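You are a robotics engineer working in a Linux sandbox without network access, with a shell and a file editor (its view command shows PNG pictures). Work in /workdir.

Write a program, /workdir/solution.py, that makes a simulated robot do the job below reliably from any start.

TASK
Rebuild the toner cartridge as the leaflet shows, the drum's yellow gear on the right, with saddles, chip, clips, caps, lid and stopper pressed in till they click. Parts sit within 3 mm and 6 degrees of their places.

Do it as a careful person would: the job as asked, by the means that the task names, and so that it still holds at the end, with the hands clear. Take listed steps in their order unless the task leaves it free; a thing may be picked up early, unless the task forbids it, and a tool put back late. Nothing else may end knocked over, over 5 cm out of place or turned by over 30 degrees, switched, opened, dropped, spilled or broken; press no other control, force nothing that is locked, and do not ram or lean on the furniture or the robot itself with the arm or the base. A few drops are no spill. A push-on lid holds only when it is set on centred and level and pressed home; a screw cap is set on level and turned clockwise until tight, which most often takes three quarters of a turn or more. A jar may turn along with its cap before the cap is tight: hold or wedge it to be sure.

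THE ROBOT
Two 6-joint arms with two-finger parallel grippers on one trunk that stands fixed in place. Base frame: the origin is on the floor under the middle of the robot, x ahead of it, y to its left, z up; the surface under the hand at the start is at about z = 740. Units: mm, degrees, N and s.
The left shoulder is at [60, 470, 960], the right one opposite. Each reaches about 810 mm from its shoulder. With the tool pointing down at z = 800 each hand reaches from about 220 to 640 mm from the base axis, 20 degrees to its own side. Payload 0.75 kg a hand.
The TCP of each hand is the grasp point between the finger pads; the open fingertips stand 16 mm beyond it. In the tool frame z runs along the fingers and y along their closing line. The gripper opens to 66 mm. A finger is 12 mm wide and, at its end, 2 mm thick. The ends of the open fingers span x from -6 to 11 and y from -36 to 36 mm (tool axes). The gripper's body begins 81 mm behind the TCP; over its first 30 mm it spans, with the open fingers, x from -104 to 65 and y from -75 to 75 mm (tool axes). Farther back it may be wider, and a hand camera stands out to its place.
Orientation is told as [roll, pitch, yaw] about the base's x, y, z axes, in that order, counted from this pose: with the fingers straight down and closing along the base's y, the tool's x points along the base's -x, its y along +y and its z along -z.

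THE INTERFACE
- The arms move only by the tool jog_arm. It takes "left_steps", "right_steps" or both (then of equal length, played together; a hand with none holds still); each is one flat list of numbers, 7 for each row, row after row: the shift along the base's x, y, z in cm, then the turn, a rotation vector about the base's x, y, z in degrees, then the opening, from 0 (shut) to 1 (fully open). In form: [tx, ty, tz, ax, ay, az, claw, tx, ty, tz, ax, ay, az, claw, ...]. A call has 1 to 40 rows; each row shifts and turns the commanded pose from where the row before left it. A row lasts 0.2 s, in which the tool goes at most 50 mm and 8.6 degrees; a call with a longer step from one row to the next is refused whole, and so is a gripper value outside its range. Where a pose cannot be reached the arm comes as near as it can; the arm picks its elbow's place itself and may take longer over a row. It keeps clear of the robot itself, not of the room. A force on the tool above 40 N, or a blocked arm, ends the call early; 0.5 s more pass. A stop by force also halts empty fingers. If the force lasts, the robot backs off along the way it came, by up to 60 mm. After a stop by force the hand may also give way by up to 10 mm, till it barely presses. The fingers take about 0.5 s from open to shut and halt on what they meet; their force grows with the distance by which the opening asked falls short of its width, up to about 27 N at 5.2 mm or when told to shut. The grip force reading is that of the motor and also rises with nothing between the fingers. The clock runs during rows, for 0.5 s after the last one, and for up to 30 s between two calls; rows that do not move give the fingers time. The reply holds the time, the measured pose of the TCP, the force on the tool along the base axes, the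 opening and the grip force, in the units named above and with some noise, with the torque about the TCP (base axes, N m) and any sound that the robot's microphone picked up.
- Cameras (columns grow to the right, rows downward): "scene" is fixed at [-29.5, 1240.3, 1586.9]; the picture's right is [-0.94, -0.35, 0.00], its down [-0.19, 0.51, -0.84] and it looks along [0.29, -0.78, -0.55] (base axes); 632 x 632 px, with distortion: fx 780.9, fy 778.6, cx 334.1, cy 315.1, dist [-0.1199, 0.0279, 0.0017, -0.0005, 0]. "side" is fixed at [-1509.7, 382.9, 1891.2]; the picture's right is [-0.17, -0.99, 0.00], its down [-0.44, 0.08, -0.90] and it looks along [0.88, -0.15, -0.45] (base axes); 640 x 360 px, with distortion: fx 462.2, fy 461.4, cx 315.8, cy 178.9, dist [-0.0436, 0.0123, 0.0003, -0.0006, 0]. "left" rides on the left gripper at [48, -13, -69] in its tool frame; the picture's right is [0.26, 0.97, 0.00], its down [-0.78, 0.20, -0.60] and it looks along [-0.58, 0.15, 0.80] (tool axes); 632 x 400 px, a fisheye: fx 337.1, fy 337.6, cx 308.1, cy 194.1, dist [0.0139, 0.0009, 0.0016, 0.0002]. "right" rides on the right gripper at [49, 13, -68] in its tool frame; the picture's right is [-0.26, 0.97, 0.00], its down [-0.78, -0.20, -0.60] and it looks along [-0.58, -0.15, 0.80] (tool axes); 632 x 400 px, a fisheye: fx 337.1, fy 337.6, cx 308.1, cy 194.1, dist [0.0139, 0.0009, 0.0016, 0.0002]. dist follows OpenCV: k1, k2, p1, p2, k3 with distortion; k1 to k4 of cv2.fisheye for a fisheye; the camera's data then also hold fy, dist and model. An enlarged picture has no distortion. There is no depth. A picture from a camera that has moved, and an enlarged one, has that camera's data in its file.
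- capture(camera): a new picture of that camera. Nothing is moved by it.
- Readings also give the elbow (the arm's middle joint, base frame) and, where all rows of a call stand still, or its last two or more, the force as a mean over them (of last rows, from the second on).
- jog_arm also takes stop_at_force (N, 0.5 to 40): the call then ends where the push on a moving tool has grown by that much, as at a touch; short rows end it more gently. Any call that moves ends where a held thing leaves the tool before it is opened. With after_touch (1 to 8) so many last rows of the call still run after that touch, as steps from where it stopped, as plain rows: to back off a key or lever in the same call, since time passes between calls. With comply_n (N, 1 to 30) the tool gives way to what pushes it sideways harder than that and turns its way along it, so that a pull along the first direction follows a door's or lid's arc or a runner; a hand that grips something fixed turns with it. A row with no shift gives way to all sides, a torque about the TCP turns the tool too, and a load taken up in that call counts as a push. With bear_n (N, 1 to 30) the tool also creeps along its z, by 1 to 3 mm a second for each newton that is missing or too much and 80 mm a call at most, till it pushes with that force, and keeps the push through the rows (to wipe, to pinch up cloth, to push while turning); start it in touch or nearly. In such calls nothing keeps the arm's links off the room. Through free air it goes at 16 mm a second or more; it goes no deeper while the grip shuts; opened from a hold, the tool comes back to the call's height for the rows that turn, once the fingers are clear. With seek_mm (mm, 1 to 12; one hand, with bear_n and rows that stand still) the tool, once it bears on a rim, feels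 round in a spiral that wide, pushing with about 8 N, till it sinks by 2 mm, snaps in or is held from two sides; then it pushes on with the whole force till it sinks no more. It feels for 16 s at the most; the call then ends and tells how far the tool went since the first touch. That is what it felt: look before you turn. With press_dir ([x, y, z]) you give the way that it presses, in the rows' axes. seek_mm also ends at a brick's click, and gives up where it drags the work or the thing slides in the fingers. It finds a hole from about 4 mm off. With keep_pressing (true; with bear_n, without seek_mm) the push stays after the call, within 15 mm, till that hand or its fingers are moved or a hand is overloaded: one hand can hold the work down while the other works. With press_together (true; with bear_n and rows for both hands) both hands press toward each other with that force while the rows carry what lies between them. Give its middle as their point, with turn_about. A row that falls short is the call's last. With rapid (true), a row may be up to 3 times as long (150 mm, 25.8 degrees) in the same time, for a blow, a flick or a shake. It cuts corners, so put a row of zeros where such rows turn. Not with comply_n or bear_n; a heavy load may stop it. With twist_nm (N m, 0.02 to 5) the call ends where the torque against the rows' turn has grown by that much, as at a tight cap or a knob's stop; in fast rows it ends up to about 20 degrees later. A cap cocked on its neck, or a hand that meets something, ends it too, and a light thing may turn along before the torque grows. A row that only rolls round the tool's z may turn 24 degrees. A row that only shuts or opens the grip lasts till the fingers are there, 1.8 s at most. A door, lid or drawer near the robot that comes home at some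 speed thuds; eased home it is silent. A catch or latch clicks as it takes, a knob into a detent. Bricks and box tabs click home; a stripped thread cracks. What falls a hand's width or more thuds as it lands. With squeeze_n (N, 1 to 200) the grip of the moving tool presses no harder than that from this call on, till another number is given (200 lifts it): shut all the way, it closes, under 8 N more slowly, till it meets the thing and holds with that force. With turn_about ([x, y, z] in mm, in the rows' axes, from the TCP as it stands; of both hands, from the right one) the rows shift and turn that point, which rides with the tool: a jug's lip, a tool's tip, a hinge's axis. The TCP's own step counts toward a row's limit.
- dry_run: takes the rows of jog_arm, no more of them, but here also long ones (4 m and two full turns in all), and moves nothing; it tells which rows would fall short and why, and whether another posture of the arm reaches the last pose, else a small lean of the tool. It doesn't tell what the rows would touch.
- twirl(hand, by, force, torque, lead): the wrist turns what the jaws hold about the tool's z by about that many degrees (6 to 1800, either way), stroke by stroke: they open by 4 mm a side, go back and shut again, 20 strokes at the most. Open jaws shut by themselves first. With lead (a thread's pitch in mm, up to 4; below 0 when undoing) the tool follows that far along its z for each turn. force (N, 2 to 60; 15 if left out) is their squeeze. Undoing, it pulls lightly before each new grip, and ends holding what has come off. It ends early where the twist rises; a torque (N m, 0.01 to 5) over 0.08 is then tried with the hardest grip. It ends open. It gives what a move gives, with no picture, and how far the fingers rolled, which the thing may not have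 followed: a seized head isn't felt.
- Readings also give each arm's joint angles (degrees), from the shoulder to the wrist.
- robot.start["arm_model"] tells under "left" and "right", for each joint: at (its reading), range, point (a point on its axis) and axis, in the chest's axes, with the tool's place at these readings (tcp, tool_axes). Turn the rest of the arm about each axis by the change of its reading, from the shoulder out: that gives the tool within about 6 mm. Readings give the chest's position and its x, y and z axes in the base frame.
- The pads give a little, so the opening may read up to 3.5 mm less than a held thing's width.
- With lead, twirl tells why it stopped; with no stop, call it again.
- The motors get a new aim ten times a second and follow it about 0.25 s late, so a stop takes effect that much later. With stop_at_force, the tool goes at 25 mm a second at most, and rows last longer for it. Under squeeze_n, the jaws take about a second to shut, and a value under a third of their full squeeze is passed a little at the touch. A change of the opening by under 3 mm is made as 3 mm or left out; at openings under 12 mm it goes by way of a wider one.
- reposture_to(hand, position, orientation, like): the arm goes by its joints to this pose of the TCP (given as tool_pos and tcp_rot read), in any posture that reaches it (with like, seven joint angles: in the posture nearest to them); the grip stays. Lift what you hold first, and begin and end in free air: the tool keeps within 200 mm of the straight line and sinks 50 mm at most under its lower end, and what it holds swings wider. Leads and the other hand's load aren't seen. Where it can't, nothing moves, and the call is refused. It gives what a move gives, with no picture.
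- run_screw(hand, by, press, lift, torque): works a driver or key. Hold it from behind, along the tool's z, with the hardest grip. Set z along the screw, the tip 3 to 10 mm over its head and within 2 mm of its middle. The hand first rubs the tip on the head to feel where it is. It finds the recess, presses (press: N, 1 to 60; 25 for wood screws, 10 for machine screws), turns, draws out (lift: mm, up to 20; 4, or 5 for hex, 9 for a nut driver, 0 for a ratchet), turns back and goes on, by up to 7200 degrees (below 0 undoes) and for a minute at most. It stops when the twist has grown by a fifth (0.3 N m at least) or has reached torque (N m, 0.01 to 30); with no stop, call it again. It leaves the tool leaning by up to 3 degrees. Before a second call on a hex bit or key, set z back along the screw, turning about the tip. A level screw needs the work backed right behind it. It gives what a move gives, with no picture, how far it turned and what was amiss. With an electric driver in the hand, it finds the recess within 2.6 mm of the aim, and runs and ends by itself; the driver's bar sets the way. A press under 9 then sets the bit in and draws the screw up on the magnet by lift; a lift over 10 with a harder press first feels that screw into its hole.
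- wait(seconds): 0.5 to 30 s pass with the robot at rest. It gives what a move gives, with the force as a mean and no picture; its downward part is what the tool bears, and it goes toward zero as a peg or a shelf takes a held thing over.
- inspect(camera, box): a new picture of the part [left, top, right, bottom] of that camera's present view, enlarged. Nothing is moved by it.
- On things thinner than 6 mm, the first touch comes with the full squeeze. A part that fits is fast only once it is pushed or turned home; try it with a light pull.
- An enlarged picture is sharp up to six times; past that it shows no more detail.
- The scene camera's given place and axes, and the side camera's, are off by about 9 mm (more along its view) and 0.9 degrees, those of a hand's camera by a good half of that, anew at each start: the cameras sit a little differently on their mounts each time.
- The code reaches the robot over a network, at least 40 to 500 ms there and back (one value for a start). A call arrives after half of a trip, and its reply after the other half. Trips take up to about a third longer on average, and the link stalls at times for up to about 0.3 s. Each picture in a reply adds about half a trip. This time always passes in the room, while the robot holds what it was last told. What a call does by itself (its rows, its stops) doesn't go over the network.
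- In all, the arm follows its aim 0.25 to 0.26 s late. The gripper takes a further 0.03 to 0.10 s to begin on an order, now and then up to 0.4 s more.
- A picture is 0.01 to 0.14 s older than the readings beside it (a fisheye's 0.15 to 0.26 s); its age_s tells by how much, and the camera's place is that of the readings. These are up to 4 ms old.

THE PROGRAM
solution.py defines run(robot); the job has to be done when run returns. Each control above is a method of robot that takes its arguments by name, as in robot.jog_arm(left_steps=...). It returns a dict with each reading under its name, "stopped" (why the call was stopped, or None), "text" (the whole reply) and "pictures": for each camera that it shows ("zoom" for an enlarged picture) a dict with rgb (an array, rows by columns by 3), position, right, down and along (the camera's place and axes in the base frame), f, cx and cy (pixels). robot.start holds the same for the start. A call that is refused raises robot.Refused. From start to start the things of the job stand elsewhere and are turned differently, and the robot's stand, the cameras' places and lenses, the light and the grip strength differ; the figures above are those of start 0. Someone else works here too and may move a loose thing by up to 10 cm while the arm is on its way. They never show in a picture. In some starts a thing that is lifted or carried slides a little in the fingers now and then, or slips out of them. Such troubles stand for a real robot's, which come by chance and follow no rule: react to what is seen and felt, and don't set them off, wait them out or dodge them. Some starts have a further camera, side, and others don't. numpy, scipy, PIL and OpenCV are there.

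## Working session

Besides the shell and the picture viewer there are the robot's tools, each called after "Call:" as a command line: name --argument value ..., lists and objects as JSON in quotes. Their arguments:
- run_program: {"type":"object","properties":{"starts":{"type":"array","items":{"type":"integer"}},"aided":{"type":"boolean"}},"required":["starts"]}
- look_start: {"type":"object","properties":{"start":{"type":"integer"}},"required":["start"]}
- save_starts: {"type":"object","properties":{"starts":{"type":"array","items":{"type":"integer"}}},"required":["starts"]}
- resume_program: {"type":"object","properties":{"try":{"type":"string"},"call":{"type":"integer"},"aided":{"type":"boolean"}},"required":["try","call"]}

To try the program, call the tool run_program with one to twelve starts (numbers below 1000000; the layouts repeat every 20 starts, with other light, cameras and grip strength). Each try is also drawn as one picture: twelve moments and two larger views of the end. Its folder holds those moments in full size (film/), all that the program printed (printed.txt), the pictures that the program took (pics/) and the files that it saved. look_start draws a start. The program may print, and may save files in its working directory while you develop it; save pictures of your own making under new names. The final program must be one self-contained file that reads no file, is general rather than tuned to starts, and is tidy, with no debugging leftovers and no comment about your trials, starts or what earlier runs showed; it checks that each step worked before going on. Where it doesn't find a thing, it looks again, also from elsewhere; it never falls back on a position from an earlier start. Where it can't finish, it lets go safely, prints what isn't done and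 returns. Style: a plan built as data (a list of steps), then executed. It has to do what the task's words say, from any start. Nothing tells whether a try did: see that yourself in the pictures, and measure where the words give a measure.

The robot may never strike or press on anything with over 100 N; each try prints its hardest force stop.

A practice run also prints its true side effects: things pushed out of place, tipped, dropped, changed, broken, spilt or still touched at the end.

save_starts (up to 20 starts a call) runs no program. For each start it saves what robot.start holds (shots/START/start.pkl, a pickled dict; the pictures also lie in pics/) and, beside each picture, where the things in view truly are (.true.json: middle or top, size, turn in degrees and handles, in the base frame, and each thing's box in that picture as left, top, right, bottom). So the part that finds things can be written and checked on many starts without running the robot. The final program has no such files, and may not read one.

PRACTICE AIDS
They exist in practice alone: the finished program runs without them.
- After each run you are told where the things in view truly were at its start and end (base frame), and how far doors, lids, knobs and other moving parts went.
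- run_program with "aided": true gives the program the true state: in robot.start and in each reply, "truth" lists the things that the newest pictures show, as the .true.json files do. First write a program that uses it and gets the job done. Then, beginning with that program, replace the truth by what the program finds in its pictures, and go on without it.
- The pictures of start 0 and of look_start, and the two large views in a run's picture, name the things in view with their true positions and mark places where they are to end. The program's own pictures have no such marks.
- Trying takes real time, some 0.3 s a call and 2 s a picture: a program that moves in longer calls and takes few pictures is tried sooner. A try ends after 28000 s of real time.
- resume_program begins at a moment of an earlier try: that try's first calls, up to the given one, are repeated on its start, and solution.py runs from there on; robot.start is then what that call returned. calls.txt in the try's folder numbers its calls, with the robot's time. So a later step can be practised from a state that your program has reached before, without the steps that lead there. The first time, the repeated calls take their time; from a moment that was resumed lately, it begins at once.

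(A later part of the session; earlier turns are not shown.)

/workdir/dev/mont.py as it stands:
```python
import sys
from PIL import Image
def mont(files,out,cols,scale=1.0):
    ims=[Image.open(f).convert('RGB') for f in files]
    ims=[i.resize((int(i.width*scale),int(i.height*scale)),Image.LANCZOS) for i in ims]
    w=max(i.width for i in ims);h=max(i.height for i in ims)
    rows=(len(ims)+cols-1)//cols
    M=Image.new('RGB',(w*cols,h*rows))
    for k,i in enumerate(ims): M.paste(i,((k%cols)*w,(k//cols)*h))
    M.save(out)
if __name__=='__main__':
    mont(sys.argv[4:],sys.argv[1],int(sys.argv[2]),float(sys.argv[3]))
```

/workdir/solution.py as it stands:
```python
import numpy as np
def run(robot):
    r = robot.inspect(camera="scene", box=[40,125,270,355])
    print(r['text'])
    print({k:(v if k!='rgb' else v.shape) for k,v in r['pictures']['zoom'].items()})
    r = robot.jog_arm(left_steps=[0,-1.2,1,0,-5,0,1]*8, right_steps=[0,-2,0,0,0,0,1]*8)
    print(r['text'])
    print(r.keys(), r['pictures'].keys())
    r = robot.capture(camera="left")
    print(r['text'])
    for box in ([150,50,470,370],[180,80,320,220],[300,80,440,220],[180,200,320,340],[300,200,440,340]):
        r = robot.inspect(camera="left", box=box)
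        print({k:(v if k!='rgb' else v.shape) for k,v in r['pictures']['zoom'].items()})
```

Call:
run_program --starts '[0]' --aided true

```text
start 0: the program ran to its end; ended at 3 s after 8 calls; force stops 0; side effects: none; picture: runs/003_start0/film.png
truly, at the start (base frame, mm): cartridge shell middle [531.0, 76.0, 763.0], turned -92.0 degrees; charge roller middle [326.0, 401.0, 762.0], turned -108.0 degrees; toner auger middle [375.0, 385.0, 763.0], turned -108.0 degrees; developer roller middle [425.0, 369.0, 763.0], turned -108.0 degrees; imaging drum middle [577.0, 350.0, 752.0], turned 63.0 degrees; drum wiper middle [333.0, -227.0, 746.0], turned 117.0 degrees; drum cover middle [602.0, -261.0, 745.0], turned 91.0 degrees; white roller saddle middle [333.0, 179.0, 746.0], turned -5.0 degrees; wiper clip middle [405.0, 7.0, 746.0], turned -111.0 degrees; bearing cap middle [306.0, 88.0, 746.0], turned 177.0 degrees; blue roller saddle middle [407.0, 72.0, 746.0], turned -114.0 degrees; wiper clip middle [271.0, -43.0, 746.0], turned -69.0 degrees; bearing cap middle [294.0, 15.0, 746.0], turned -168.0 degrees; counter chip middle [406.0, 145.0, 744.0], turned 63.0 degrees; hopper lid middle [494.0, -241.0, 750.0], turned -86.0 degrees; hopper stopper middle [363.0, 7.0, 750.0], turned 155.0 degrees
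truly, at the end (base frame, mm): cartridge shell middle [531.0, 76.0, 763.0], turned -92.0 degrees; charge roller middle [326.0, 401.0, 762.0], turned -108.0 degrees; toner auger middle [375.0, 385.0, 763.0], turned -108.0 degrees; developer roller middle [425.0, 369.0, 763.0], turned -108.0 degrees; imaging drum middle [577.0, 350.0, 752.0], turned 63.0 degrees; drum wiper middle [333.0, -227.0, 746.0], turned 117.0 degrees; drum cover middle [602.0, -261.0, 745.0], turned 91.0 degrees; white roller saddle middle [333.0, 179.0, 746.0], turned -5.0 degrees; wiper clip middle [405.0, 7.0, 746.0], turned -111.0 degrees; bearing cap middle [306.0, 88.0, 746.0], turned 177.0 degrees; blue roller saddle middle [407.0, 72.0, 746.0], turned -114.0 degrees; wiper clip middle [271.0, -43.0, 746.0], turned -69.0 degrees; bearing cap middle [294.0, 15.0, 746.0], turned -168.0 degrees; counter chip middle [406.0, 145.0, 744.0], turned 63.0 degrees; hopper lid middle [494.0, -241.0, 750.0], turned -86.0 degrees; hopper stopper middle [363.0, 7.0, 750.0], turned 155.0 degrees
_force: [-3.5, 6.7, -1.3]
left_ft_torque: [0.08, 0.08, 0.0]
left_finger_gap: 65.9
left_grip_force: 0.0
left_joint angles: [63.5, 13.6, 0.0, 81.4, -37.0, 70.6, 71.0]
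left_elbow: [117.1, 354.9, 1237.0]
right_tool_pos: [341.4, -239.8, 1007.0]
right_tcp_rot: [-0.8, 1.1, 0.2]
right_contact_force: [5.4, 5.6, 0.3]
right_ft_torque: [-0.02, 0.06, -0.09]
right_finger_gap: 65.9
right_grip_force: 0.2
right_joint angles: [39.2, 2.5, 0.0, 97.2, 0.1, 81.8, 38.9]
right_elbow: [115.8, -424.1, 1257.0]
left joints allow a turn about the tool's z of: [240.0, -100.0]
right joints allow a turn about the tool's z of: [130.0, -210.0]
chest position: [-0.1, -0.1, 960.0]
chest axes: [[1.0, 0.0, 0.0], [0.0, 1.0, 0.0], [0.0, 0.0, 1.0]]
dict_keys(['stopped', 'text', 'time_s', 'left_tool_pos', 'left_tcp_rot', 'left_contact_force', 'left_ft_torque', 'left_finger_gap', 'left_grip_force', 'left_joint angles', 'left_elbow', 'right_tool_pos', 'right_tcp_rot', 'right_contact_force', 'right_ft_torque', 'right_finger_gap', 'right_grip_force', 'right_joint angles', 'right_elbow', "left joints allow a turn about the tool's z of", "right joints allow a turn about the tool's z of", 'chest position', 'chest axes', 'truth', 'pictures']) dict_keys([])
taken
{'position': array([ 294.8,   78.4, 1080.3]), 'right': array([-0.1972,  0.9704, -0.1393]), 'down': array([0.2266, 0.1834, 0.9566]), 'along': array([ 0.9538,  0.1571, -0.2561]), 'f': 557.3, 'cx': 311.4, 'cy': 279.5, 'age_s': 0.204, 'rgb': (632, 632, 3)}
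{'position': array([ 294.9,   78.1, 1080.3]), 'right': array([-0.1969,  0.9705, -0.1394]), 'down': array([0.2263, 0.1834, 0.9566]), 'along': array([ 0.9539,  0.1569, -0.2558]), 'f': 1400.6, 'cx': 580.5, 'cy': 517.9, 'age_s': 0.194, 'rgb': (632, 632, 3)}
{'position': array([ 294.9,   78.1, 1080.3]), 'right': array([-0.1969,  0.9704, -0.1395]), 'down': array([0.2261, 0.1835, 0.9566]), 'along': array([ 0.9539,  0.1568, -0.2556]), 'f': 1393.7, 'cx': 34.7, 'cy': 517.3, 'age_s': 0.194, 'rgb': (632, 632, 3)}
{'position': array([ 294.9,   78.1, 1080.4]), 'right': array([-0.1969,  0.9704, -0.1395]), 'down': array([0.2261, 0.1835, 0.9566]), 'along': array([ 0.954 ,  0.1568, -0.2555]), 'f': 1353.7, 'cx': 578.6, 'cy': -23.7, 'age_s': 0.217, 'rgb': (632, 632, 3)}
{'position': array([ 294.9,   78.1, 1080.4]), 'right': array([-0.1969,  0.9704, -0.1396]), 'down': array([0.2261, 0.1835, 0.9566]), 'along': array([ 0.954 ,  0.1568, -0.2555]), 'f': 1349.8, 'cx': 36.3, 'cy': -23.7, 'age_s': 0.193, 'rgb': (632, 632, 3)}
```

```bash
cd /workdir; find runs/003_start0 -type f | head -60; cat runs/003_start0/calls.txt; python3 dev/mont.py dev/m.png 3 1 runs/003_start0/pics/*zoom*.png
```

```text
runs/003_start0/film/01_0s.png
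runs/003_start0/film/03_0s.png
runs/003_start0/film/11_3s.png
runs/003_start0/film/07_3s.png
runs/003_start0/film/10_3s.png
runs/003_start0/film/06_3s.png
runs/003_start0/film/02_0s.png
runs/003_start0/film/09_3s.png
runs/003_start0/film/00_0s.png
runs/003_start0/film/04_0s.png
runs/003_start0/film/08_3s.png
runs/003_start0/film/05_0s.png
runs/003_start0/calls.txt
runs/003_start0/solution.py
runs/003_start0/printed.txt
runs/003_start0/pics/007_zoom.json
runs/003_start0/pics/004_zoom.png
runs/003_start0/pics/008_zoom.png
runs/003_start0/pics/000_scene.png
runs/003_start0/pics/005_zoom.png
runs/003_start0/pics/000_left.json
runs/003_start0/pics/000_left.png
runs/003_start0/pics/003_left.json
runs/003_start0/pics/000_scene.json
runs/003_start0/pics/007_zoom.png
runs/003_start0/pics/008_zoom.json
runs/003_start0/pics/000_right.png
runs/003_start0/pics/001_zoom.png
runs/003_start0/pics/001_zoom.json
runs/003_start0/pics/006_zoom.json
runs/003_start0/pics/006_zoom.png
runs/003_start0/pics/004_zoom.json
runs/003_start0/pics/000_side.json
runs/003_start0/pics/003_left.png
runs/003_start0/pics/005_zoom.json
runs/003_start0/pics/000_right.json
runs/003_start0/pics/000_side.png
runs/003_start0/film.png
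1 0.1 s inspect
2 2.4 s jog_arm
3 2.5 s capture
4 2.5 s inspect
5 2.6 s inspect
6 2.7 s inspect
7 2.8 s inspect
8 2.9 s inspect
```

View /workdir/runs/003_start0/film.png

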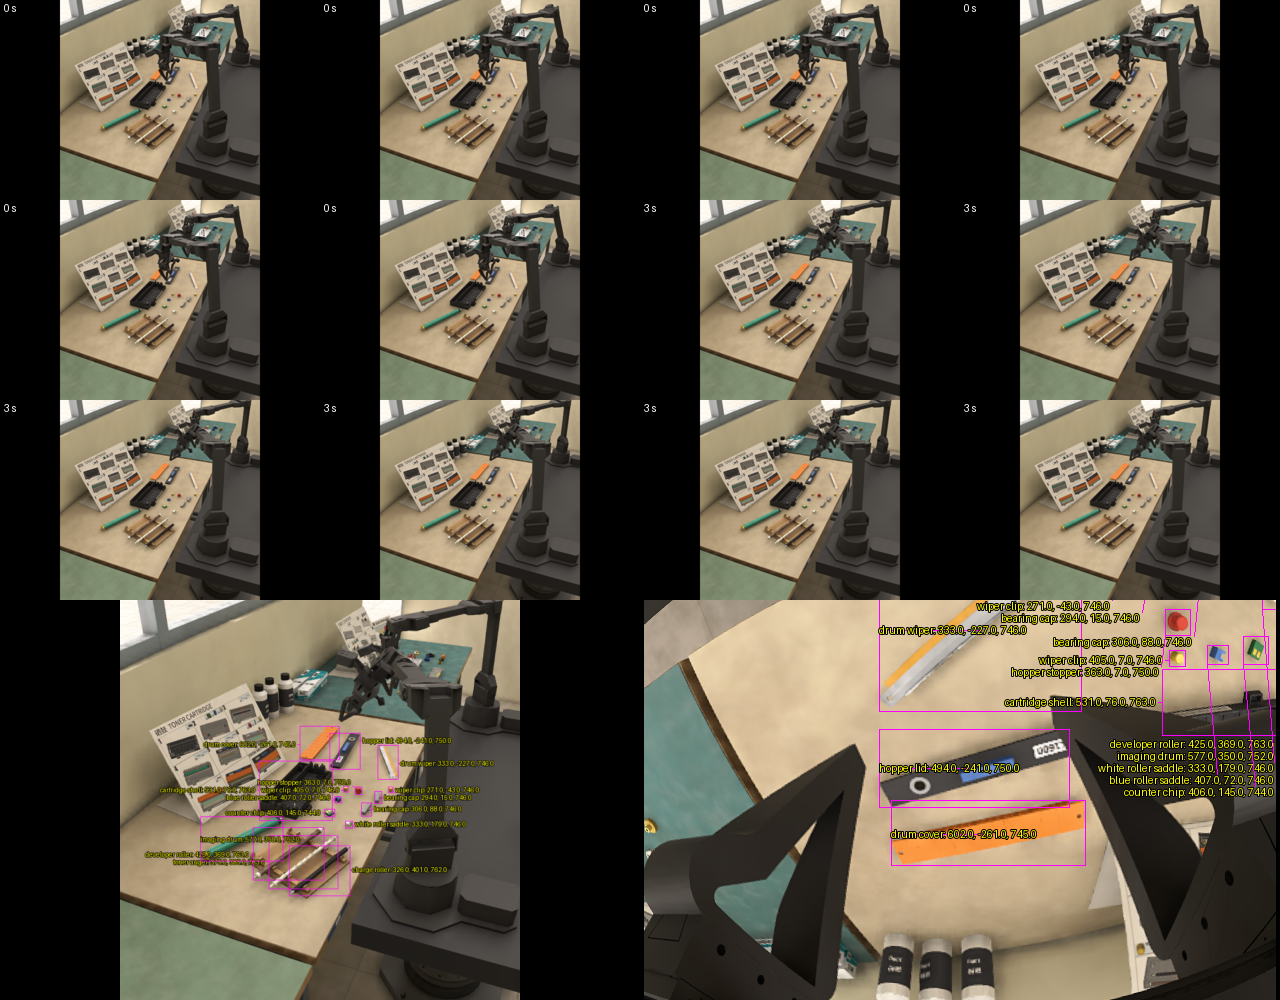

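View /workdir/dev/m.png

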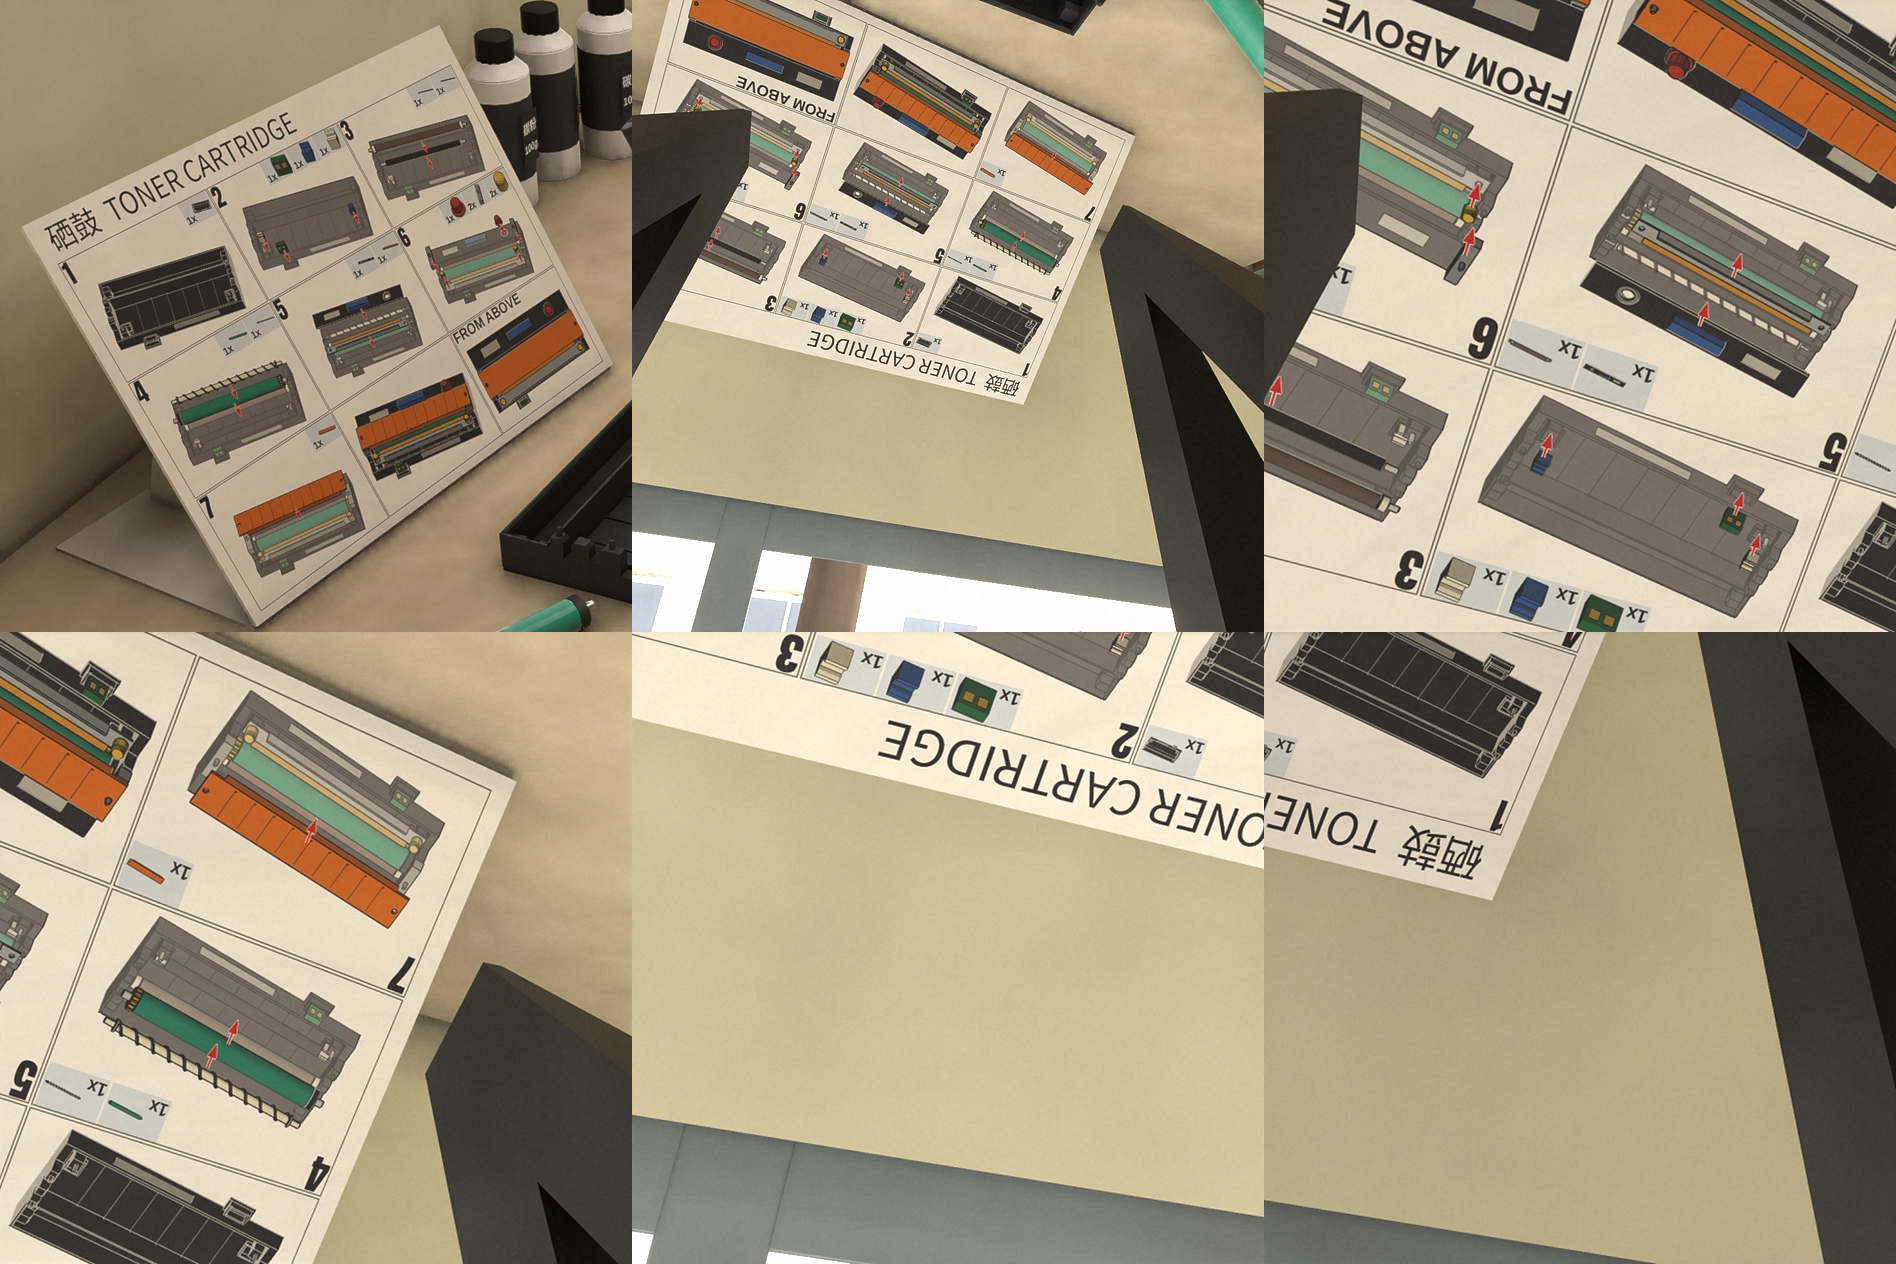

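```bash
cd /workdir; cat runs/003_start0/printed.txt | head -30; cat > dev/base.py <<'E'
import numpy as np, cv2, json, pickle
from scipy.spatial.transform import Rotation as Rot
R0=np.diag([-1.,1.,-1.])
def rpy2R(rpy): return Rot.from_euler('xyz',rpy,degrees=True).as_matrix()@R0
def R2rpy(R): return Rot.from_matrix(R@R0).as_euler('xyz',degrees=True)
def camR(p): return np.array([p['right'],p['down'],p['along']],float)
def project(p,X):
    X=np.atleast_2d(np.asarray(X,float)); c=(X-np.array(p['position']))@camR(p).T
    f=p['f']; fy=p.get('fy',f); m=p.get('model')
    if m=='fisheye':
        r=np.hypot(c[:,0],c[:,1]); th=np.arctan2(r,c[:,2]); k=p['dist']
        td=th*(1+k[0]*th**2+k[1]*th**4+k[2]*th**6+k[3]*th**8); s=td/np.maximum(r,1e-9)
        x,y=c[:,0]*s,c[:,1]*s
    else:
        x,y=c[:,0]/c[:,2],c[:,1]/c[:,2]
        if m=='radial':
            k1,k2,p1,p2,k3=p['dist']; r2=x*x+y*y; g=1+k1*r2+k2*r2*r2+k3*r2**3
            x,y=x*g+2*p1*x*y+p2*(r2+2*x*x),y*g+p1*(r2+2*y*y)+2*p2*x*y
    return np.stack([f*x+p['cx'],fy*y+p['cy']],1)
class Bot:
    def __init__(s,robot):
        s.r=robot; s.last=robot.start; s.cmd={}; s.claw={'left':1.,'right':1.}
        for h in('left','right'): s.cmd[h]=s.pose(h)
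    def pose(s,h): return np.array(s.last[h+'_tool_pos'],float),rpy2R(s.last[h+'_tcp_rot'])
    def move(s,h,p,R=None,claw=None,step=40,rstep=8,**kw):
        p0,R0_=s.cmd[h]; R=R0_ if R is None else R
        if claw is not None: s.claw[h]=claw
        d=np.asarray(p,float)-p0; rv=Rot.from_matrix(R@R0_.T).as_rotvec(degrees=True)
        n=int(max(1,np.ceil(np.linalg.norm(d)/step),np.ceil(np.linalg.norm(rv)/rstep)))
        row=list(d/n/10)+list(rv/n)+[s.claw[h]]
        while n>0:
            k=min(n,40); s.last=s.r.jog_arm(**{h+'_steps':[float(v) for v in row]*k},**kw); n-=k
        s.cmd[h]=(np.asarray(p,float),R)
        return s.last
    def cap(s,c):
        r=s.r.capture(camera=c); s.pic=r['pictures'][c]; s.rep=r; return s.pic
    def zoom(s,c,pic,X,half):
        u,v=project(pic,X)[0]; H,W=pic['rgb'].shape[:2]
        u=np.clip(u,half,W-half);v=np.clip(v,half,H-half)
        r=s.r.inspect(camera=c,box=[int(u-half),int(v-half),int(u+half),int(v+half)]); s.rep=r
        return r['pictures']['zoom']
E
cat > dev/t1.py <<'E'
def run(robot):
    b=Bot(robot)
    b.move('right',[340,-300,1006])
    b.move('left',[540,85,1000],rpy2R([0,-25,0]))
    print(b.last['text'])
    p=b.cap('left')
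    print(b.rep['text']); print(b.rep.keys())
    for v in (60,150,240):
        for u in (200,310,420):
            r=robot.inspect(camera='left',box=[u-70,v-60,u+70,v+80])
E
cat dev/base.py dev/t1.py > solution.py
```

```text
2.66 times; it has an f, cx and cy of its own
{'position': array([ -29.5, 1240.3, 1586.9]), 'right': array([-0.9366, -0.3505,  0.    ]), 'down': array([-0.1924,  0.5142, -0.8358]), 'along': array([ 0.2929, -0.7828, -0.5491]), 'f': 2079.8, 'cx': 802.8, 'cy': 522.7, 'age_s': 0.038, 'rgb': (632, 632, 3)}
time_s: 2.4
left_tool_pos: [375.9, 90.8, 1055.7]
left_tcp_rot: [1.7, -38.8, -1.2]
left_contact_force: [-3.5, 6.7, -1.3]
left_ft_torque: [0.08, 0.08, 0.0]
left_finger_gap: 65.9
left_grip_force: 0.0
left_joint angles: [63.5, 13.6, 0.0, 81.4, -37.0, 70.6, 71.0]
left_elbow: [117.1, 354.9, 1237.0]
right_tool_pos: [341.4, -239.8, 1007.0]
right_tcp_rot: [-0.8, 1.1, 0.2]
right_contact_force: [5.4, 5.6, 0.3]
right_ft_torque: [-0.02, 0.06, -0.09]
right_finger_gap: 65.9
right_grip_force: 0.2
right_joint angles: [39.2, 2.5, 0.0, 97.2, 0.1, 81.8, 38.9]
right_elbow: [115.8, -424.1, 1257.0]
left joints allow a turn about the tool's z of: [240.0, -100.0]
right joints allow a turn about the tool's z of: [130.0, -210.0]
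chest position: [-0.1, -0.1, 960.0]
chest axes: [[1.0, 0.0, 0.0], [0.0, 1.0, 0.0], [0.0, 0.0, 1.0]]
dict_keys(['stopped', 'text', 'time_s', 'left_tool_pos', 'left_tcp_rot', 'left_contact_force', 'left_ft_torque', 'left_finger_gap', 'left_grip_force', 'left_joint angles', 'left_elbow', 'right_tool_pos', 'right_tcp_rot', 'right_contact_force', 'right_ft_torque', 'right_finger_gap', 'right_grip_force', 'right_joint angles', 'right_elbow', "left joints allow a turn about the tool's z of", "right joints allow a turn about the tool's z of", 'chest position', 'chest axes', 'truth', 'pictures']) dict_keys([])
taken
{'position': array([ 294.8,   78.4, 1080.3]), 'right': array([-0.1972,  0.9704, -0.1393]), 'down': array([0.2266, 0.1834, 0.9566]), 'along': array([ 0.9538,  0.1571, -0.2561]), 'f': 557.3, 'cx': 311.4, 'cy': 279.5, 'age_s': 0.204, 'rgb': (632, 632, 3)}
{'position': array([ 294.9,   78.1, 1080.3]), 'right': array([-0.1969,  0.9705, -0.1394]), 'down': array([0.2263, 0.1834, 0.9566]), 'along': array([ 0.9539,  0.1569, -0.2558]), 'f': 1400.6, 'cx': 580.5, 'cy': 517.9, 'age_s': 0.194, 'rgb': (632, 632, 3)}
{'position': array([ 294.9,   78.1, 1080.3]), 'right': array([-0.1969,  0.9704, -0.1395]), 'down': array([0.2261, 0.1835, 0.9566]), 'along': array([ 0.9539,  0.1568, -0.2556]), 'f': 1393.7, 'cx': 34.7, 'cy': 517.3, 'age_s': 0.194, 'rgb': (632, 632, 3)}
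{'position': array([ 294.9,   78.1, 1080.4]), 'right': array([-0.1969,  0.9704, -0.1395]), 'down': array([0.2261, 0.1835, 0.9566]), 'along': array([ 0.954 ,  0.1568, -0.2555]), 'f': 1353.7, 'cx': 578.6, 'cy': -23.7, 'age_s': 0.217, 'rgb': (632, 632, 3)}
{'position': array([ 294.9,   78.1, 1080.4]), 'right': array([-0.1969,  0.9704, -0.1396]), 'down': array([0.2261, 0.1835, 0.9566]), 'along': array([ 0.954 ,  0.1568, -0.2555]), 'f': 1349.8, 'cx': 36.3, 'cy': -23.7, 'age_s': 0.193, 'rgb': (632, 632, 3)}
```

Call:
run_program --starts '[0]' --aided true

```text
start 0: the program ran to its end; ended at 4 s after 12 calls; force stops 0; side effects: none; picture: runs/004_start0/film.png
truly, at the start (base frame, mm): cartridge shell middle [531.0, 76.0, 763.0], turned -92.0 degrees; charge roller middle [326.0, 401.0, 762.0], turned -108.0 degrees; toner auger middle [375.0, 385.0, 763.0], turned -108.0 degrees; developer roller middle [425.0, 369.0, 763.0], turned -108.0 degrees; imaging drum middle [577.0, 350.0, 752.0], turned 63.0 degrees; drum wiper middle [333.0, -227.0, 746.0], turned 117.0 degrees; drum cover middle [602.0, -261.0, 745.0], turned 91.0 degrees; white roller saddle middle [333.0, 179.0, 746.0], turned -5.0 degrees; wiper clip middle [405.0, 7.0, 746.0], turned -111.0 degrees; bearing cap middle [306.0, 88.0, 746.0], turned 177.0 degrees; blue roller saddle middle [407.0, 72.0, 746.0], turned -114.0 degrees; wiper clip middle [271.0, -43.0, 746.0], turned -69.0 degrees; bearing cap middle [294.0, 15.0, 746.0], turned -168.0 degrees; counter chip middle [406.0, 145.0, 744.0], turned 63.0 degrees; hopper lid middle [494.0, -241.0, 750.0], turned -86.0 degrees; hopper stopper middle [363.0, 7.0, 750.0], turned 155.0 degrees
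truly, at the end (base frame, mm): cartridge shell middle [531.0, 76.0, 763.0], turned -92.0 degrees; charge roller middle [326.0, 401.0, 762.0], turned -108.0 degrees; toner auger middle [375.0, 385.0, 763.0], turned -108.0 degrees; developer roller middle [425.0, 369.0, 763.0], turned -108.0 degrees; imaging drum middle [577.0, 350.0, 752.0], turned 63.0 degrees; drum wiper middle [333.0, -227.0, 746.0], turned 117.0 degrees; drum cover middle [602.0, -261.0, 745.0], turned 91.0 degrees; white roller saddle middle [333.0, 179.0, 746.0], turned -5.0 degrees; wiper clip middle [405.0, 7.0, 746.0], turned -111.0 degrees; bearing cap middle [306.0, 88.0, 746.0], turned 177.0 degrees; blue roller saddle middle [407.0, 72.0, 746.0], turned -114.0 degrees; wiper clip middle [271.0, -43.0, 746.0], turned -69.0 degrees; bearing cap middle [294.0, 15.0, 746.0], turned -168.0 degrees; counter chip middle [406.0, 145.0, 744.0], turned 63.0 degrees; hopper lid middle [494.0, -241.0, 750.0], turned -86.0 degrees; hopper stopper middle [363.0, 7.0, 750.0], turned 155.0 degrees
time_s: 3.4
left_tool_pos: [539.6, 88.4, 992.2]
left_tcp_rot: [0.0, -24.3, 0.1]
left_contact_force: [-10.1, 10.5, -3.3]
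left_ft_torque: [-0.09, 0.02, 0.07]
left_finger_gap: 65.9
left_grip_force: 0.1
left_joint angles: [43.8, 45.1, 0.0, 36.2, -16.7, 81.1, 44.0]
left_elbow: [243.9, 294.1, 1129.0]
right_tool_pos: [341.3, -297.4, 1006.0]
right_tcp_rot: [-0.6, 1.1, 0.3]
right_contact_force: [4.9, 3.9, 1.3]
right_ft_torque: [-0.06, 0.06, -0.11]
right_finger_gap: 65.9
right_grip_force: 0.1
right_joint angles: [31.5, -3.7, 0.0, 104.8, 0.1, 80.2, 31.1]
right_elbow: [93.9, -449.1, 1262.9]
left joints allow a turn about the tool's z of: [210.0, -130.0]
chest position: [-0.1, -0.1, 960.0]
chest axes: [[1.0, 0.0, 0.0], [0.0, 1.0, 0.0], [0.0, 0.0, 1.0]]
taken
dict_keys(['stopped', 'text', 'taken', 'truth', 'pictures'])
```

```bash
cd /workdir; python3 - <<'E'
from PIL import Image
import glob
fs=sorted(glob.glob('runs/004_start0/pics/*zoom.png'))[::-1]
M=Image.new('RGB',(632*3,632*3))
for k,f in enumerate(fs): M.paste(Image.open(f).rotate(180),((k%3)*632,(k//3)*632))
M.save('dev/m.png')
E
```

```text
(no output)
```

View /workdir/dev/m.png

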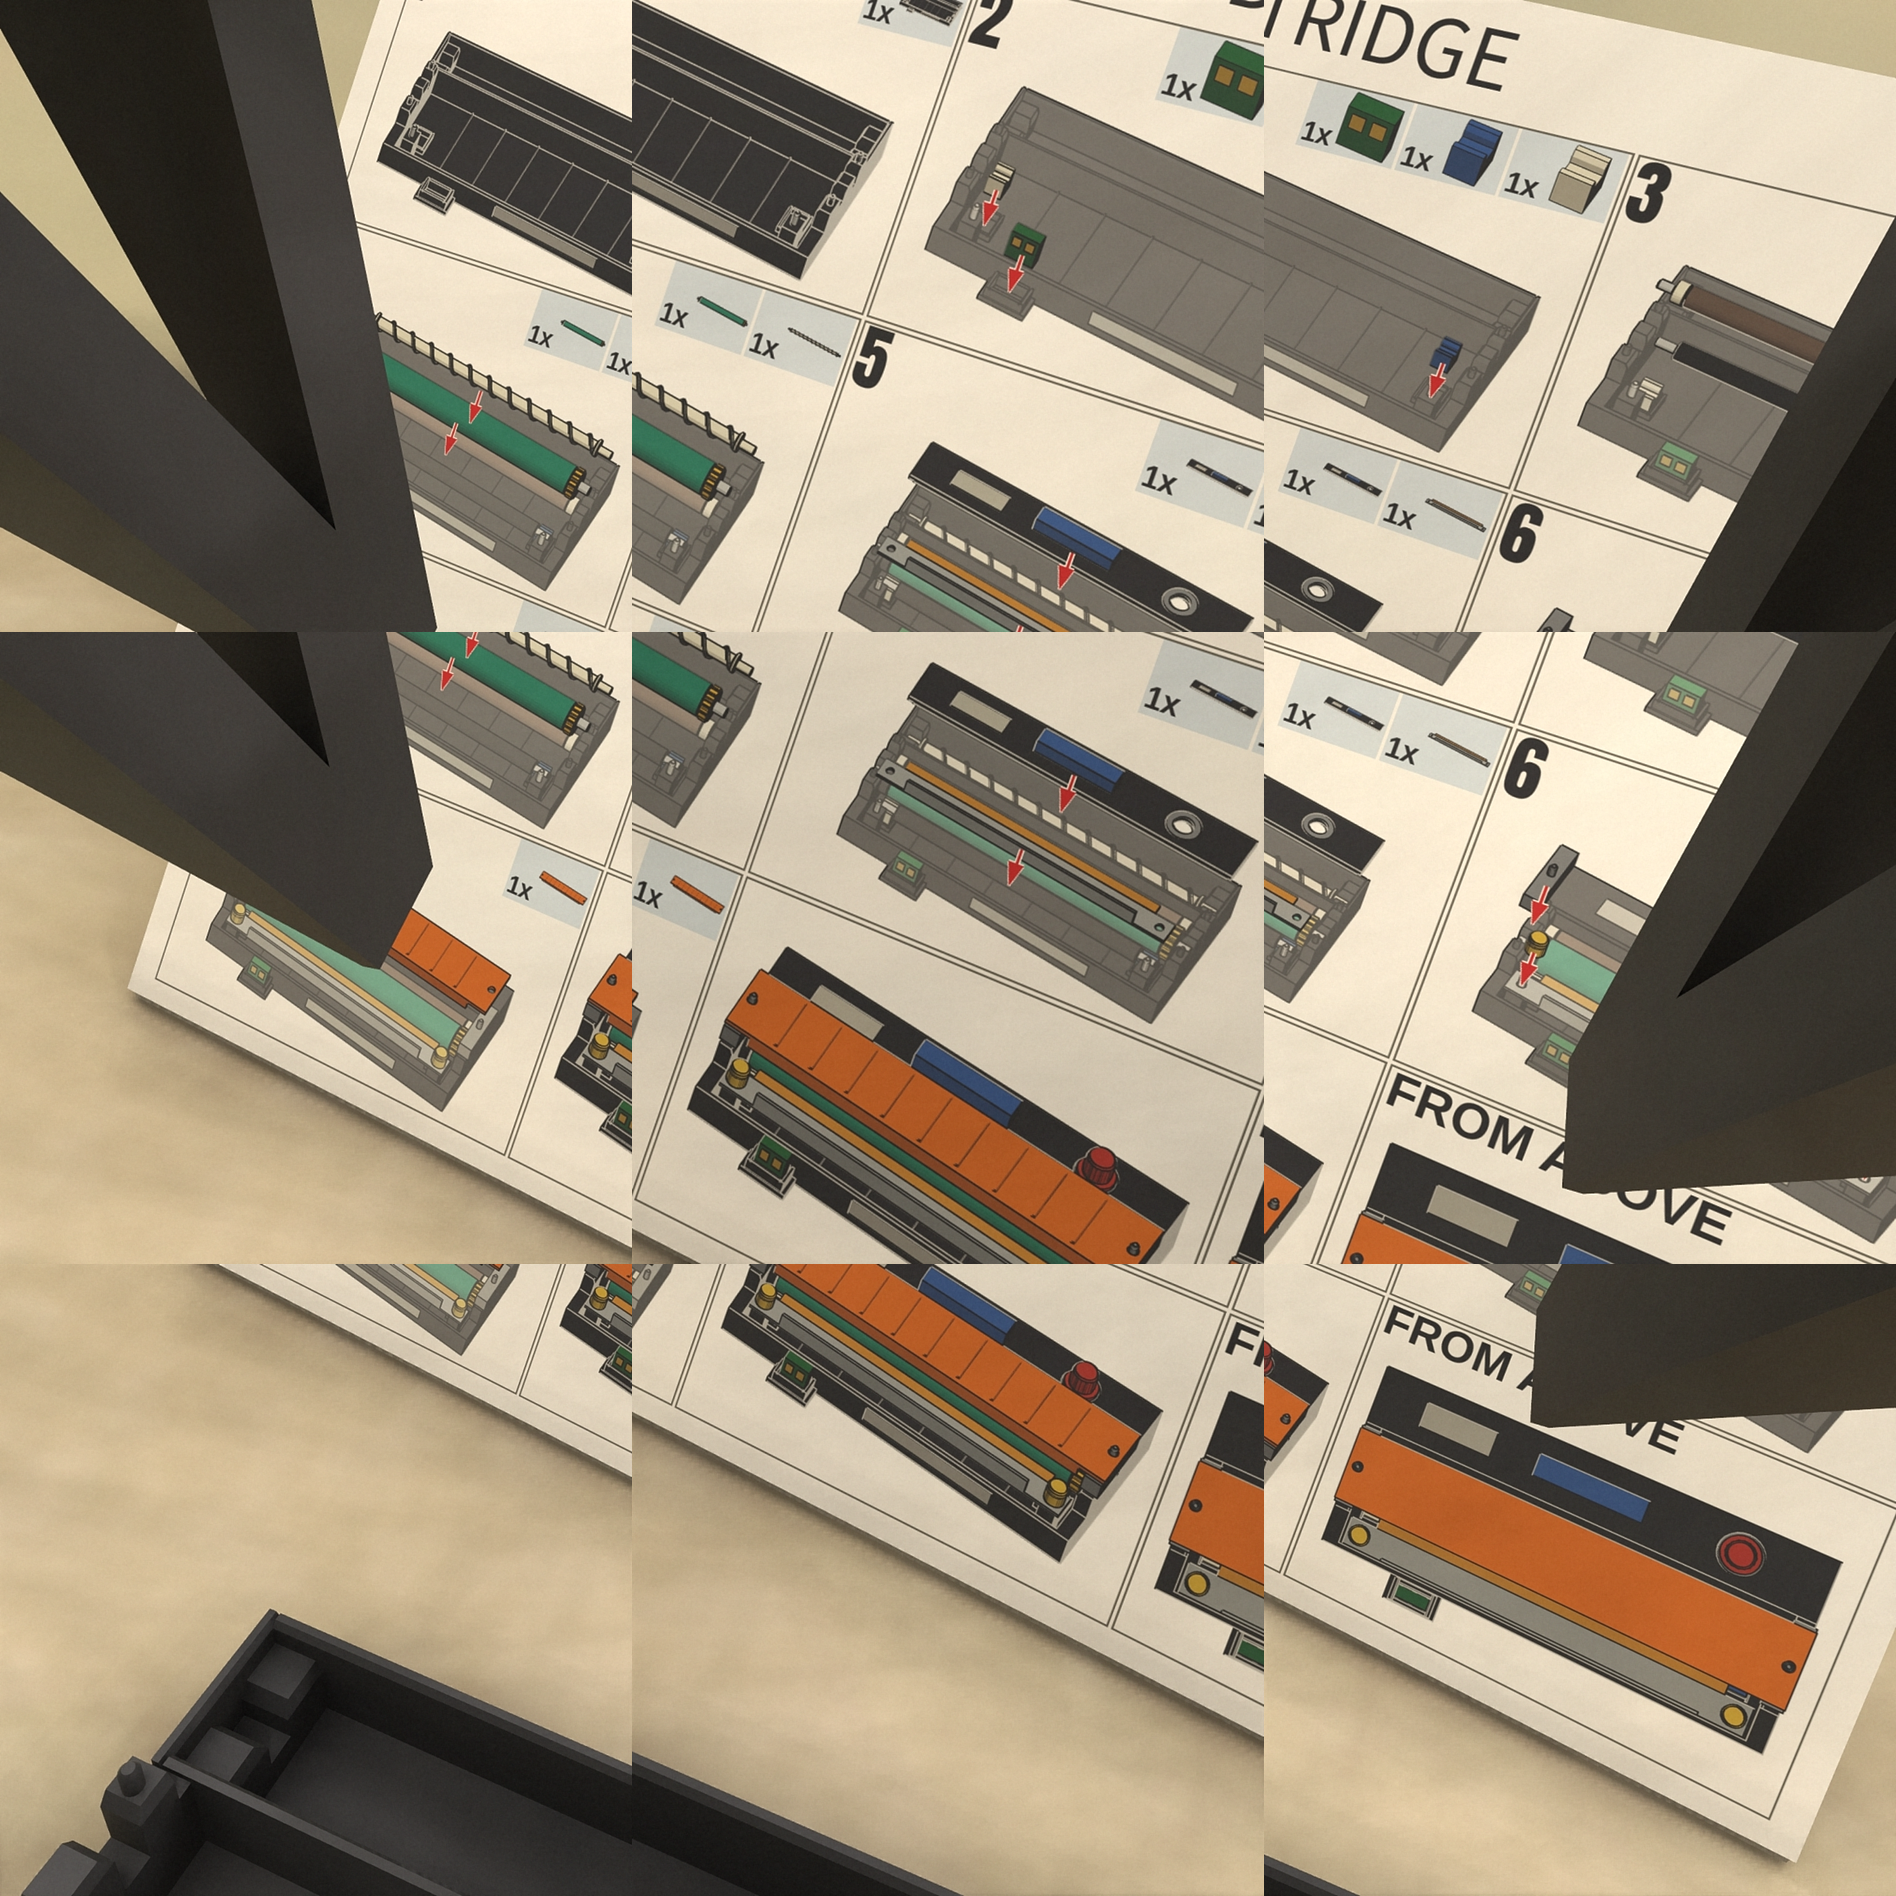

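```bash
cd /workdir; cat >> dev/base.py <<'E'
CAM={'left':(np.array([48,-13,-69.]),np.array([[0.26,0.97,0],[-0.78,0.20,-0.60],[-0.58,0.15,0.80]])),
     'right':(np.array([49,13,-68.]),np.array([[-0.26,0.97,0],[-0.78,-0.20,-0.60],[-0.58,-0.15,0.80]]))}
def lookpose(h,X,dist,rpy):
    R=rpy2R(rpy); c,A=CAM[h]
    d=np.array([-0.35,0.05*np.sign(-c[1]),0.93]); d/=np.linalg.norm(d)
    return np.asarray(X,float)-R@(c+d*dist),R
def thing(rep,name,k=0):
    return [t for t in rep['truth'] if t['name']==name][k]
E
cat > dev/t1.py <<'E'
def run(robot):
    b=Bot(robot)
    print(robot.start['truth'])
    b.move('right',[340,-330,1006])
    sh=thing(robot.start,'cartridge shell'); C=np.array(sh['centre'])
    for k,(off,dist,rpy) in enumerate([((0,0,0),330,(0,15,0)),((0,110,0),200,(0,15,0)),((0,100,0),200,(0,10,70)),((0,110,0),200,(20,30,0)),((0,100,0),200,(0,-10,20)),
            ((0,-100,0),200,(0,10,-70)),((0,-110,0),200,(-20,15,0))]):
        X=C+off
        p,R=lookpose('left',X,dist,rpy)
        b.move('left',p,R)
        robot.wait(seconds=0.5)
        pic=b.cap('left')
        print(k,p,b.last['left_tool_pos'],b.last['left_tcp_rot'],project(pic,X))
        b.zoom('left',pic,X,170 if k==0 else 130)
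    print(b.rep['truth'])
E
cat dev/base.py dev/t1.py > solution.py
```

```text
(no output)
```

Call:
run_program --starts '[0]' --aided true

```text
start 0: the program ran to its end; ended at 27 s after 29 calls; force stops 0; side effects: none; picture: runs/005_start0/film.png
truly, at the start (base frame, mm): cartridge shell middle [531.0, 76.0, 763.0], turned -92.0 degrees; charge roller middle [326.0, 401.0, 762.0], turned -108.0 degrees; toner auger middle [375.0, 385.0, 763.0], turned -108.0 degrees; developer roller middle [425.0, 369.0, 763.0], turned -108.0 degrees; imaging drum middle [577.0, 350.0, 752.0], turned 63.0 degrees; drum wiper middle [333.0, -227.0, 746.0], turned 117.0 degrees; drum cover middle [602.0, -261.0, 745.0], turned 91.0 degrees; white roller saddle middle [333.0, 179.0, 746.0], turned -5.0 degrees; wiper clip middle [405.0, 7.0, 746.0], turned -111.0 degrees; bearing cap middle [306.0, 88.0, 746.0], turned 177.0 degrees; blue roller saddle middle [407.0, 72.0, 746.0], turned -114.0 degrees; wiper clip middle [271.0, -43.0, 746.0], turned -69.0 degrees; bearing cap middle [294.0, 15.0, 746.0], turned -168.0 degrees; counter chip middle [406.0, 145.0, 744.0], turned 63.0 degrees; hopper lid middle [494.0, -241.0, 750.0], turned -86.0 degrees; hopper stopper middle [363.0, 7.0, 750.0], turned 155.0 degrees
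truly, at the end (base frame, mm): cartridge shell middle [531.0, 76.0, 763.0], turned -92.0 degrees; charge roller middle [326.0, 401.0, 762.0], turned -108.0 degrees; toner auger middle [375.0, 385.0, 763.0], turned -108.0 degrees; developer roller middle [425.0, 369.0, 763.0], turned -108.0 degrees; imaging drum middle [577.0, 350.0, 752.0], turned 63.0 degrees; drum wiper middle [333.0, -227.0, 746.0], turned 117.0 degrees; drum cover middle [602.0, -261.0, 745.0], turned 91.0 degrees; white roller saddle middle [333.0, 179.0, 746.0], turned -5.0 degrees; wiper clip middle [405.0, 7.0, 746.0], turned -111.0 degrees; bearing cap middle [306.0, 88.0, 746.0], turned 177.0 degrees; blue roller saddle middle [407.0, 72.0, 746.0], turned -114.0 degrees; wiper clip middle [271.0, -43.0, 746.0], turned -69.0 degrees; bearing cap middle [294.0, 15.0, 746.0], turned -168.0 degrees; counter chip middle [406.0, 145.0, 744.0], turned 63.0 degrees; hopper lid middle [494.0, -241.0, 750.0], turned -86.0 degrees; hopper stopper middle [363.0, 7.0, 750.0], turned 155.0 degrees
56859 883.03671711] [457.9, 42.6, 867.2] [-4.2, 3.0, -53.3] [[306.78347689 231.20990859]]
6 [537.83031229   9.11133136 874.86879828] [459.0, 73.1, 847.6] [-19.4, 12.9, 17.7] [[143.99591331 122.03435121]]
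[{'name': 'cartridge shell', 'centre': [531.0, 76.0, 763.0], 'size': [264.0, 135.0, 47.0], 'yaw': -92.0, 'tilt': 0, 'foot_top_z': [740.0, 787.0]}, {'name': 'charge roller', 'centre': [326.0, 401.0, 762.0], 'size': [228.0, 12.0, 12.0], 'yaw': -108.0, 'tilt': 11, 'foot_top_z': [755.0, 769.0]}, {'name': 'toner auger', 'centre': [375.0, 385.0, 763.0], 'size': [254.0, 14.0, 14.0], 'yaw': -108.0, 'tilt': 9, 'foot_top_z': [755.0, 771.0]}, {'name': 'developer roller', 'centre': [425.0, 369.0, 763.0], 'size': [262.0, 14.0, 14.0], 'yaw': -108.0, 'tilt': 9, 'foot_top_z': [755.0, 771.0]}, {'name': 'imaging drum', 'centre': [577.0, 350.0, 752.0], 'size': [262.0, 24.0, 24.0], 'yaw': 63.0, 'tilt': 179, 'foot_top_z': [740.0, 764.0]}, {'name': 'drum wiper', 'centre': [333.0, -227.0, 746.0], 'size': [240.0, 27.0, 12.0], 'yaw': 117.0, 'tilt': 0, 'foot_top_z': [740.0, 752.0]}, {'name': 'drum cover', 'centre': [602.0, -261.0, 745.0], 'size': [268.0, 48.0, 10.0], 'yaw': 91.0, 'tilt': 0, 'foot_top_z': [740.0, 750.0]}, {'name': 'white roller saddle', 'centre': [333.0, 179.0, 746.0], 'size': [12.0, 14.0, 15.0], 'yaw': -5.0, 'tilt': 90, 'foot_top_z': [740.0, 752.0]}, {'name': 'wiper clip', 'centre': [405.0, 7.0, 746.0], 'size': [13.0, 13.0, 13.0], 'yaw': -111.0, 'tilt': 0, 'foot_top_z': [740.0, 753.0]}, {'name': 'bearing cap', 'centre': [306.0, 88.0, 746.0], 'size': [12.0, 52.0, 20.0], 'yaw': 177.0, 'tilt': 90, 'foot_top_z': [740.0, 752.0]}, {'name': 'blue roller saddle', 'centre': [407.0, 72.0, 746.0], 'size': [12.0, 14.0, 15.0], 'yaw': -114.0, 'tilt': 90, 'foot_top_z': [740.0, 752.0]}, {'name': 'wiper clip', 'centre': [271.0, -43.0, 746.0], 'size': [13.0, 13.0, 13.0], 'yaw': -69.0, 'tilt': 0, 'foot_top_z': [740.0, 753.0]}, {'name': 'bearing cap', 'centre': [294.0, 15.0, 746.0], 'size': [12.0, 52.0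, 20.0], 'yaw': -168.0, 'tilt': 90, 'foot_top_z': [740.0, 752.0]}, {'name': 'counter chip', 'centre': [406.0, 145.0, 744.0], 'size': [20.0, 8.0, 22.0], 'yaw': 63.0, 'tilt': 90, 'foot_top_z': [740.0, 748.0]}, {'name': 'hopper lid', 'centre': [494.0, -241.0, 750.0], 'size': [264.0, 38.0, 21.0], 'yaw': -86.0, 'tilt': 0, 'foot_top_z': [740.0, 761.0]}, {'name': 'hopper stopper', 'centre': [363.0, 7.0, 750.0], 'size': [22.0, 22.0, 21.0], 'yaw': 155.0, 'tilt': 0, 'foot_top_z': [740.0, 761.0]}]
```

```bash
cd /workdir; cut -c1-300 runs/005_start0/printed.txt; cat > dev/zm.py <<'E'
import sys,glob,numpy as np
from PIL import Image, ImageDraw
def zm(fs,out='dev/m.png',cols=3,gamma=1.0,rot=0,scale=1.0):
    ims=[]
    for f in fs:
        a=np.asarray(Image.open(f).convert('RGB'))/255.
        i=Image.fromarray((a**gamma*255).astype('uint8')).rotate(rot)
        if scale!=1: i=i.resize((int(i.width*scale),int(i.height*scale)),Image.LANCZOS)
        ImageDraw.Draw(i).text((3,3),f.split('/')[-1],fill=(255,0,255)); ims.append(i)
    w=max(i.width for i in ims);h=max(i.height for i in ims)
    M=Image.new('RGB',(w*min(cols,len(ims)),h*((len(ims)+cols-1)//cols)))
    for k,i in enumerate(ims): M.paste(i,((k%cols)*w,(k//cols)*h))
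    M.save(out)
if __name__=='__main__':
    zm(sys.argv[4:],cols=int(sys.argv[1]),gamma=float(sys.argv[2]),scale=float(sys.argv[3]))
E
python3 dev/zm.py 3 0.6 1 $(ls runs/005_start0/pics/*zoom.png | head -6)
```

```text
[{'name': 'cartridge shell', 'centre': [531.0, 76.0, 763.0], 'size': [264.0, 135.0, 47.0], 'yaw': -92.0, 'tilt': 0, 'foot_top_z': [740.0, 787.0]}, {'name': 'charge roller', 'centre': [326.0, 401.0, 762.0], 'size': [228.0, 12.0, 12.0], 'yaw': -108.0, 'tilt': 11, 'foot_top_z': [755.0, 769.0]}, {'name'
0 [ 527.20954693   72.41603845 1011.9246272 ] [461.1, 118.5, 995.0] [0.5, 8.8, -0.3] [[235.5806767  130.70472578]]
1 [539.93236275 188.94911421 882.71375738] [469.4, 234.6, 862.4] [0.5, 9.7, 0.3] [[192.78135896 187.35840506]]
2 [527.703612   175.56588152 883.03671711] [460.7, 225.4, 862.6] [1.5, 2.8, 69.8] [[150.51988693  10.39276469]]
3 [567.56000706 148.43119037 871.03619076] [494.1, 201.7, 858.7] [18.2, 20.1, 8.7] [[192.09041819 192.1191628 ]]
4 [490.05652133 164.23617427 875.27249015] [417.6, 217.5, 859.6] [-6.9, -16.0, 30.9] [[168.88116199 103.31964019]]
5 [533.24613373 -21.54856859 883.03671711] [457.9, 42.6, 867.2] [-4.2, 3.0, -53.3] [[306.78347689 231.20990859]]
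6 [537.83031229   9.11133136 874.86879828] [459.0, 73.1, 847.6] [-19.4, 12.9, 17.7] [[143.99591331 122.03435121]]
[{'name': 'cartridge shell', 'centre': [531.0, 76.0, 763.0], 'size': [264.0, 135.0, 47.0], 'yaw': -92.0, 'tilt': 0, 'foot_top_z': [740.0, 787.0]}, {'name': 'charge roller', 'centre': [326.0, 401.0, 762.0], 'size': [228.0, 12.0, 12.0], 'yaw': -108.0, 'tilt': 11, 'foot_top_z': [755.0, 769.0]}, {'name'
```

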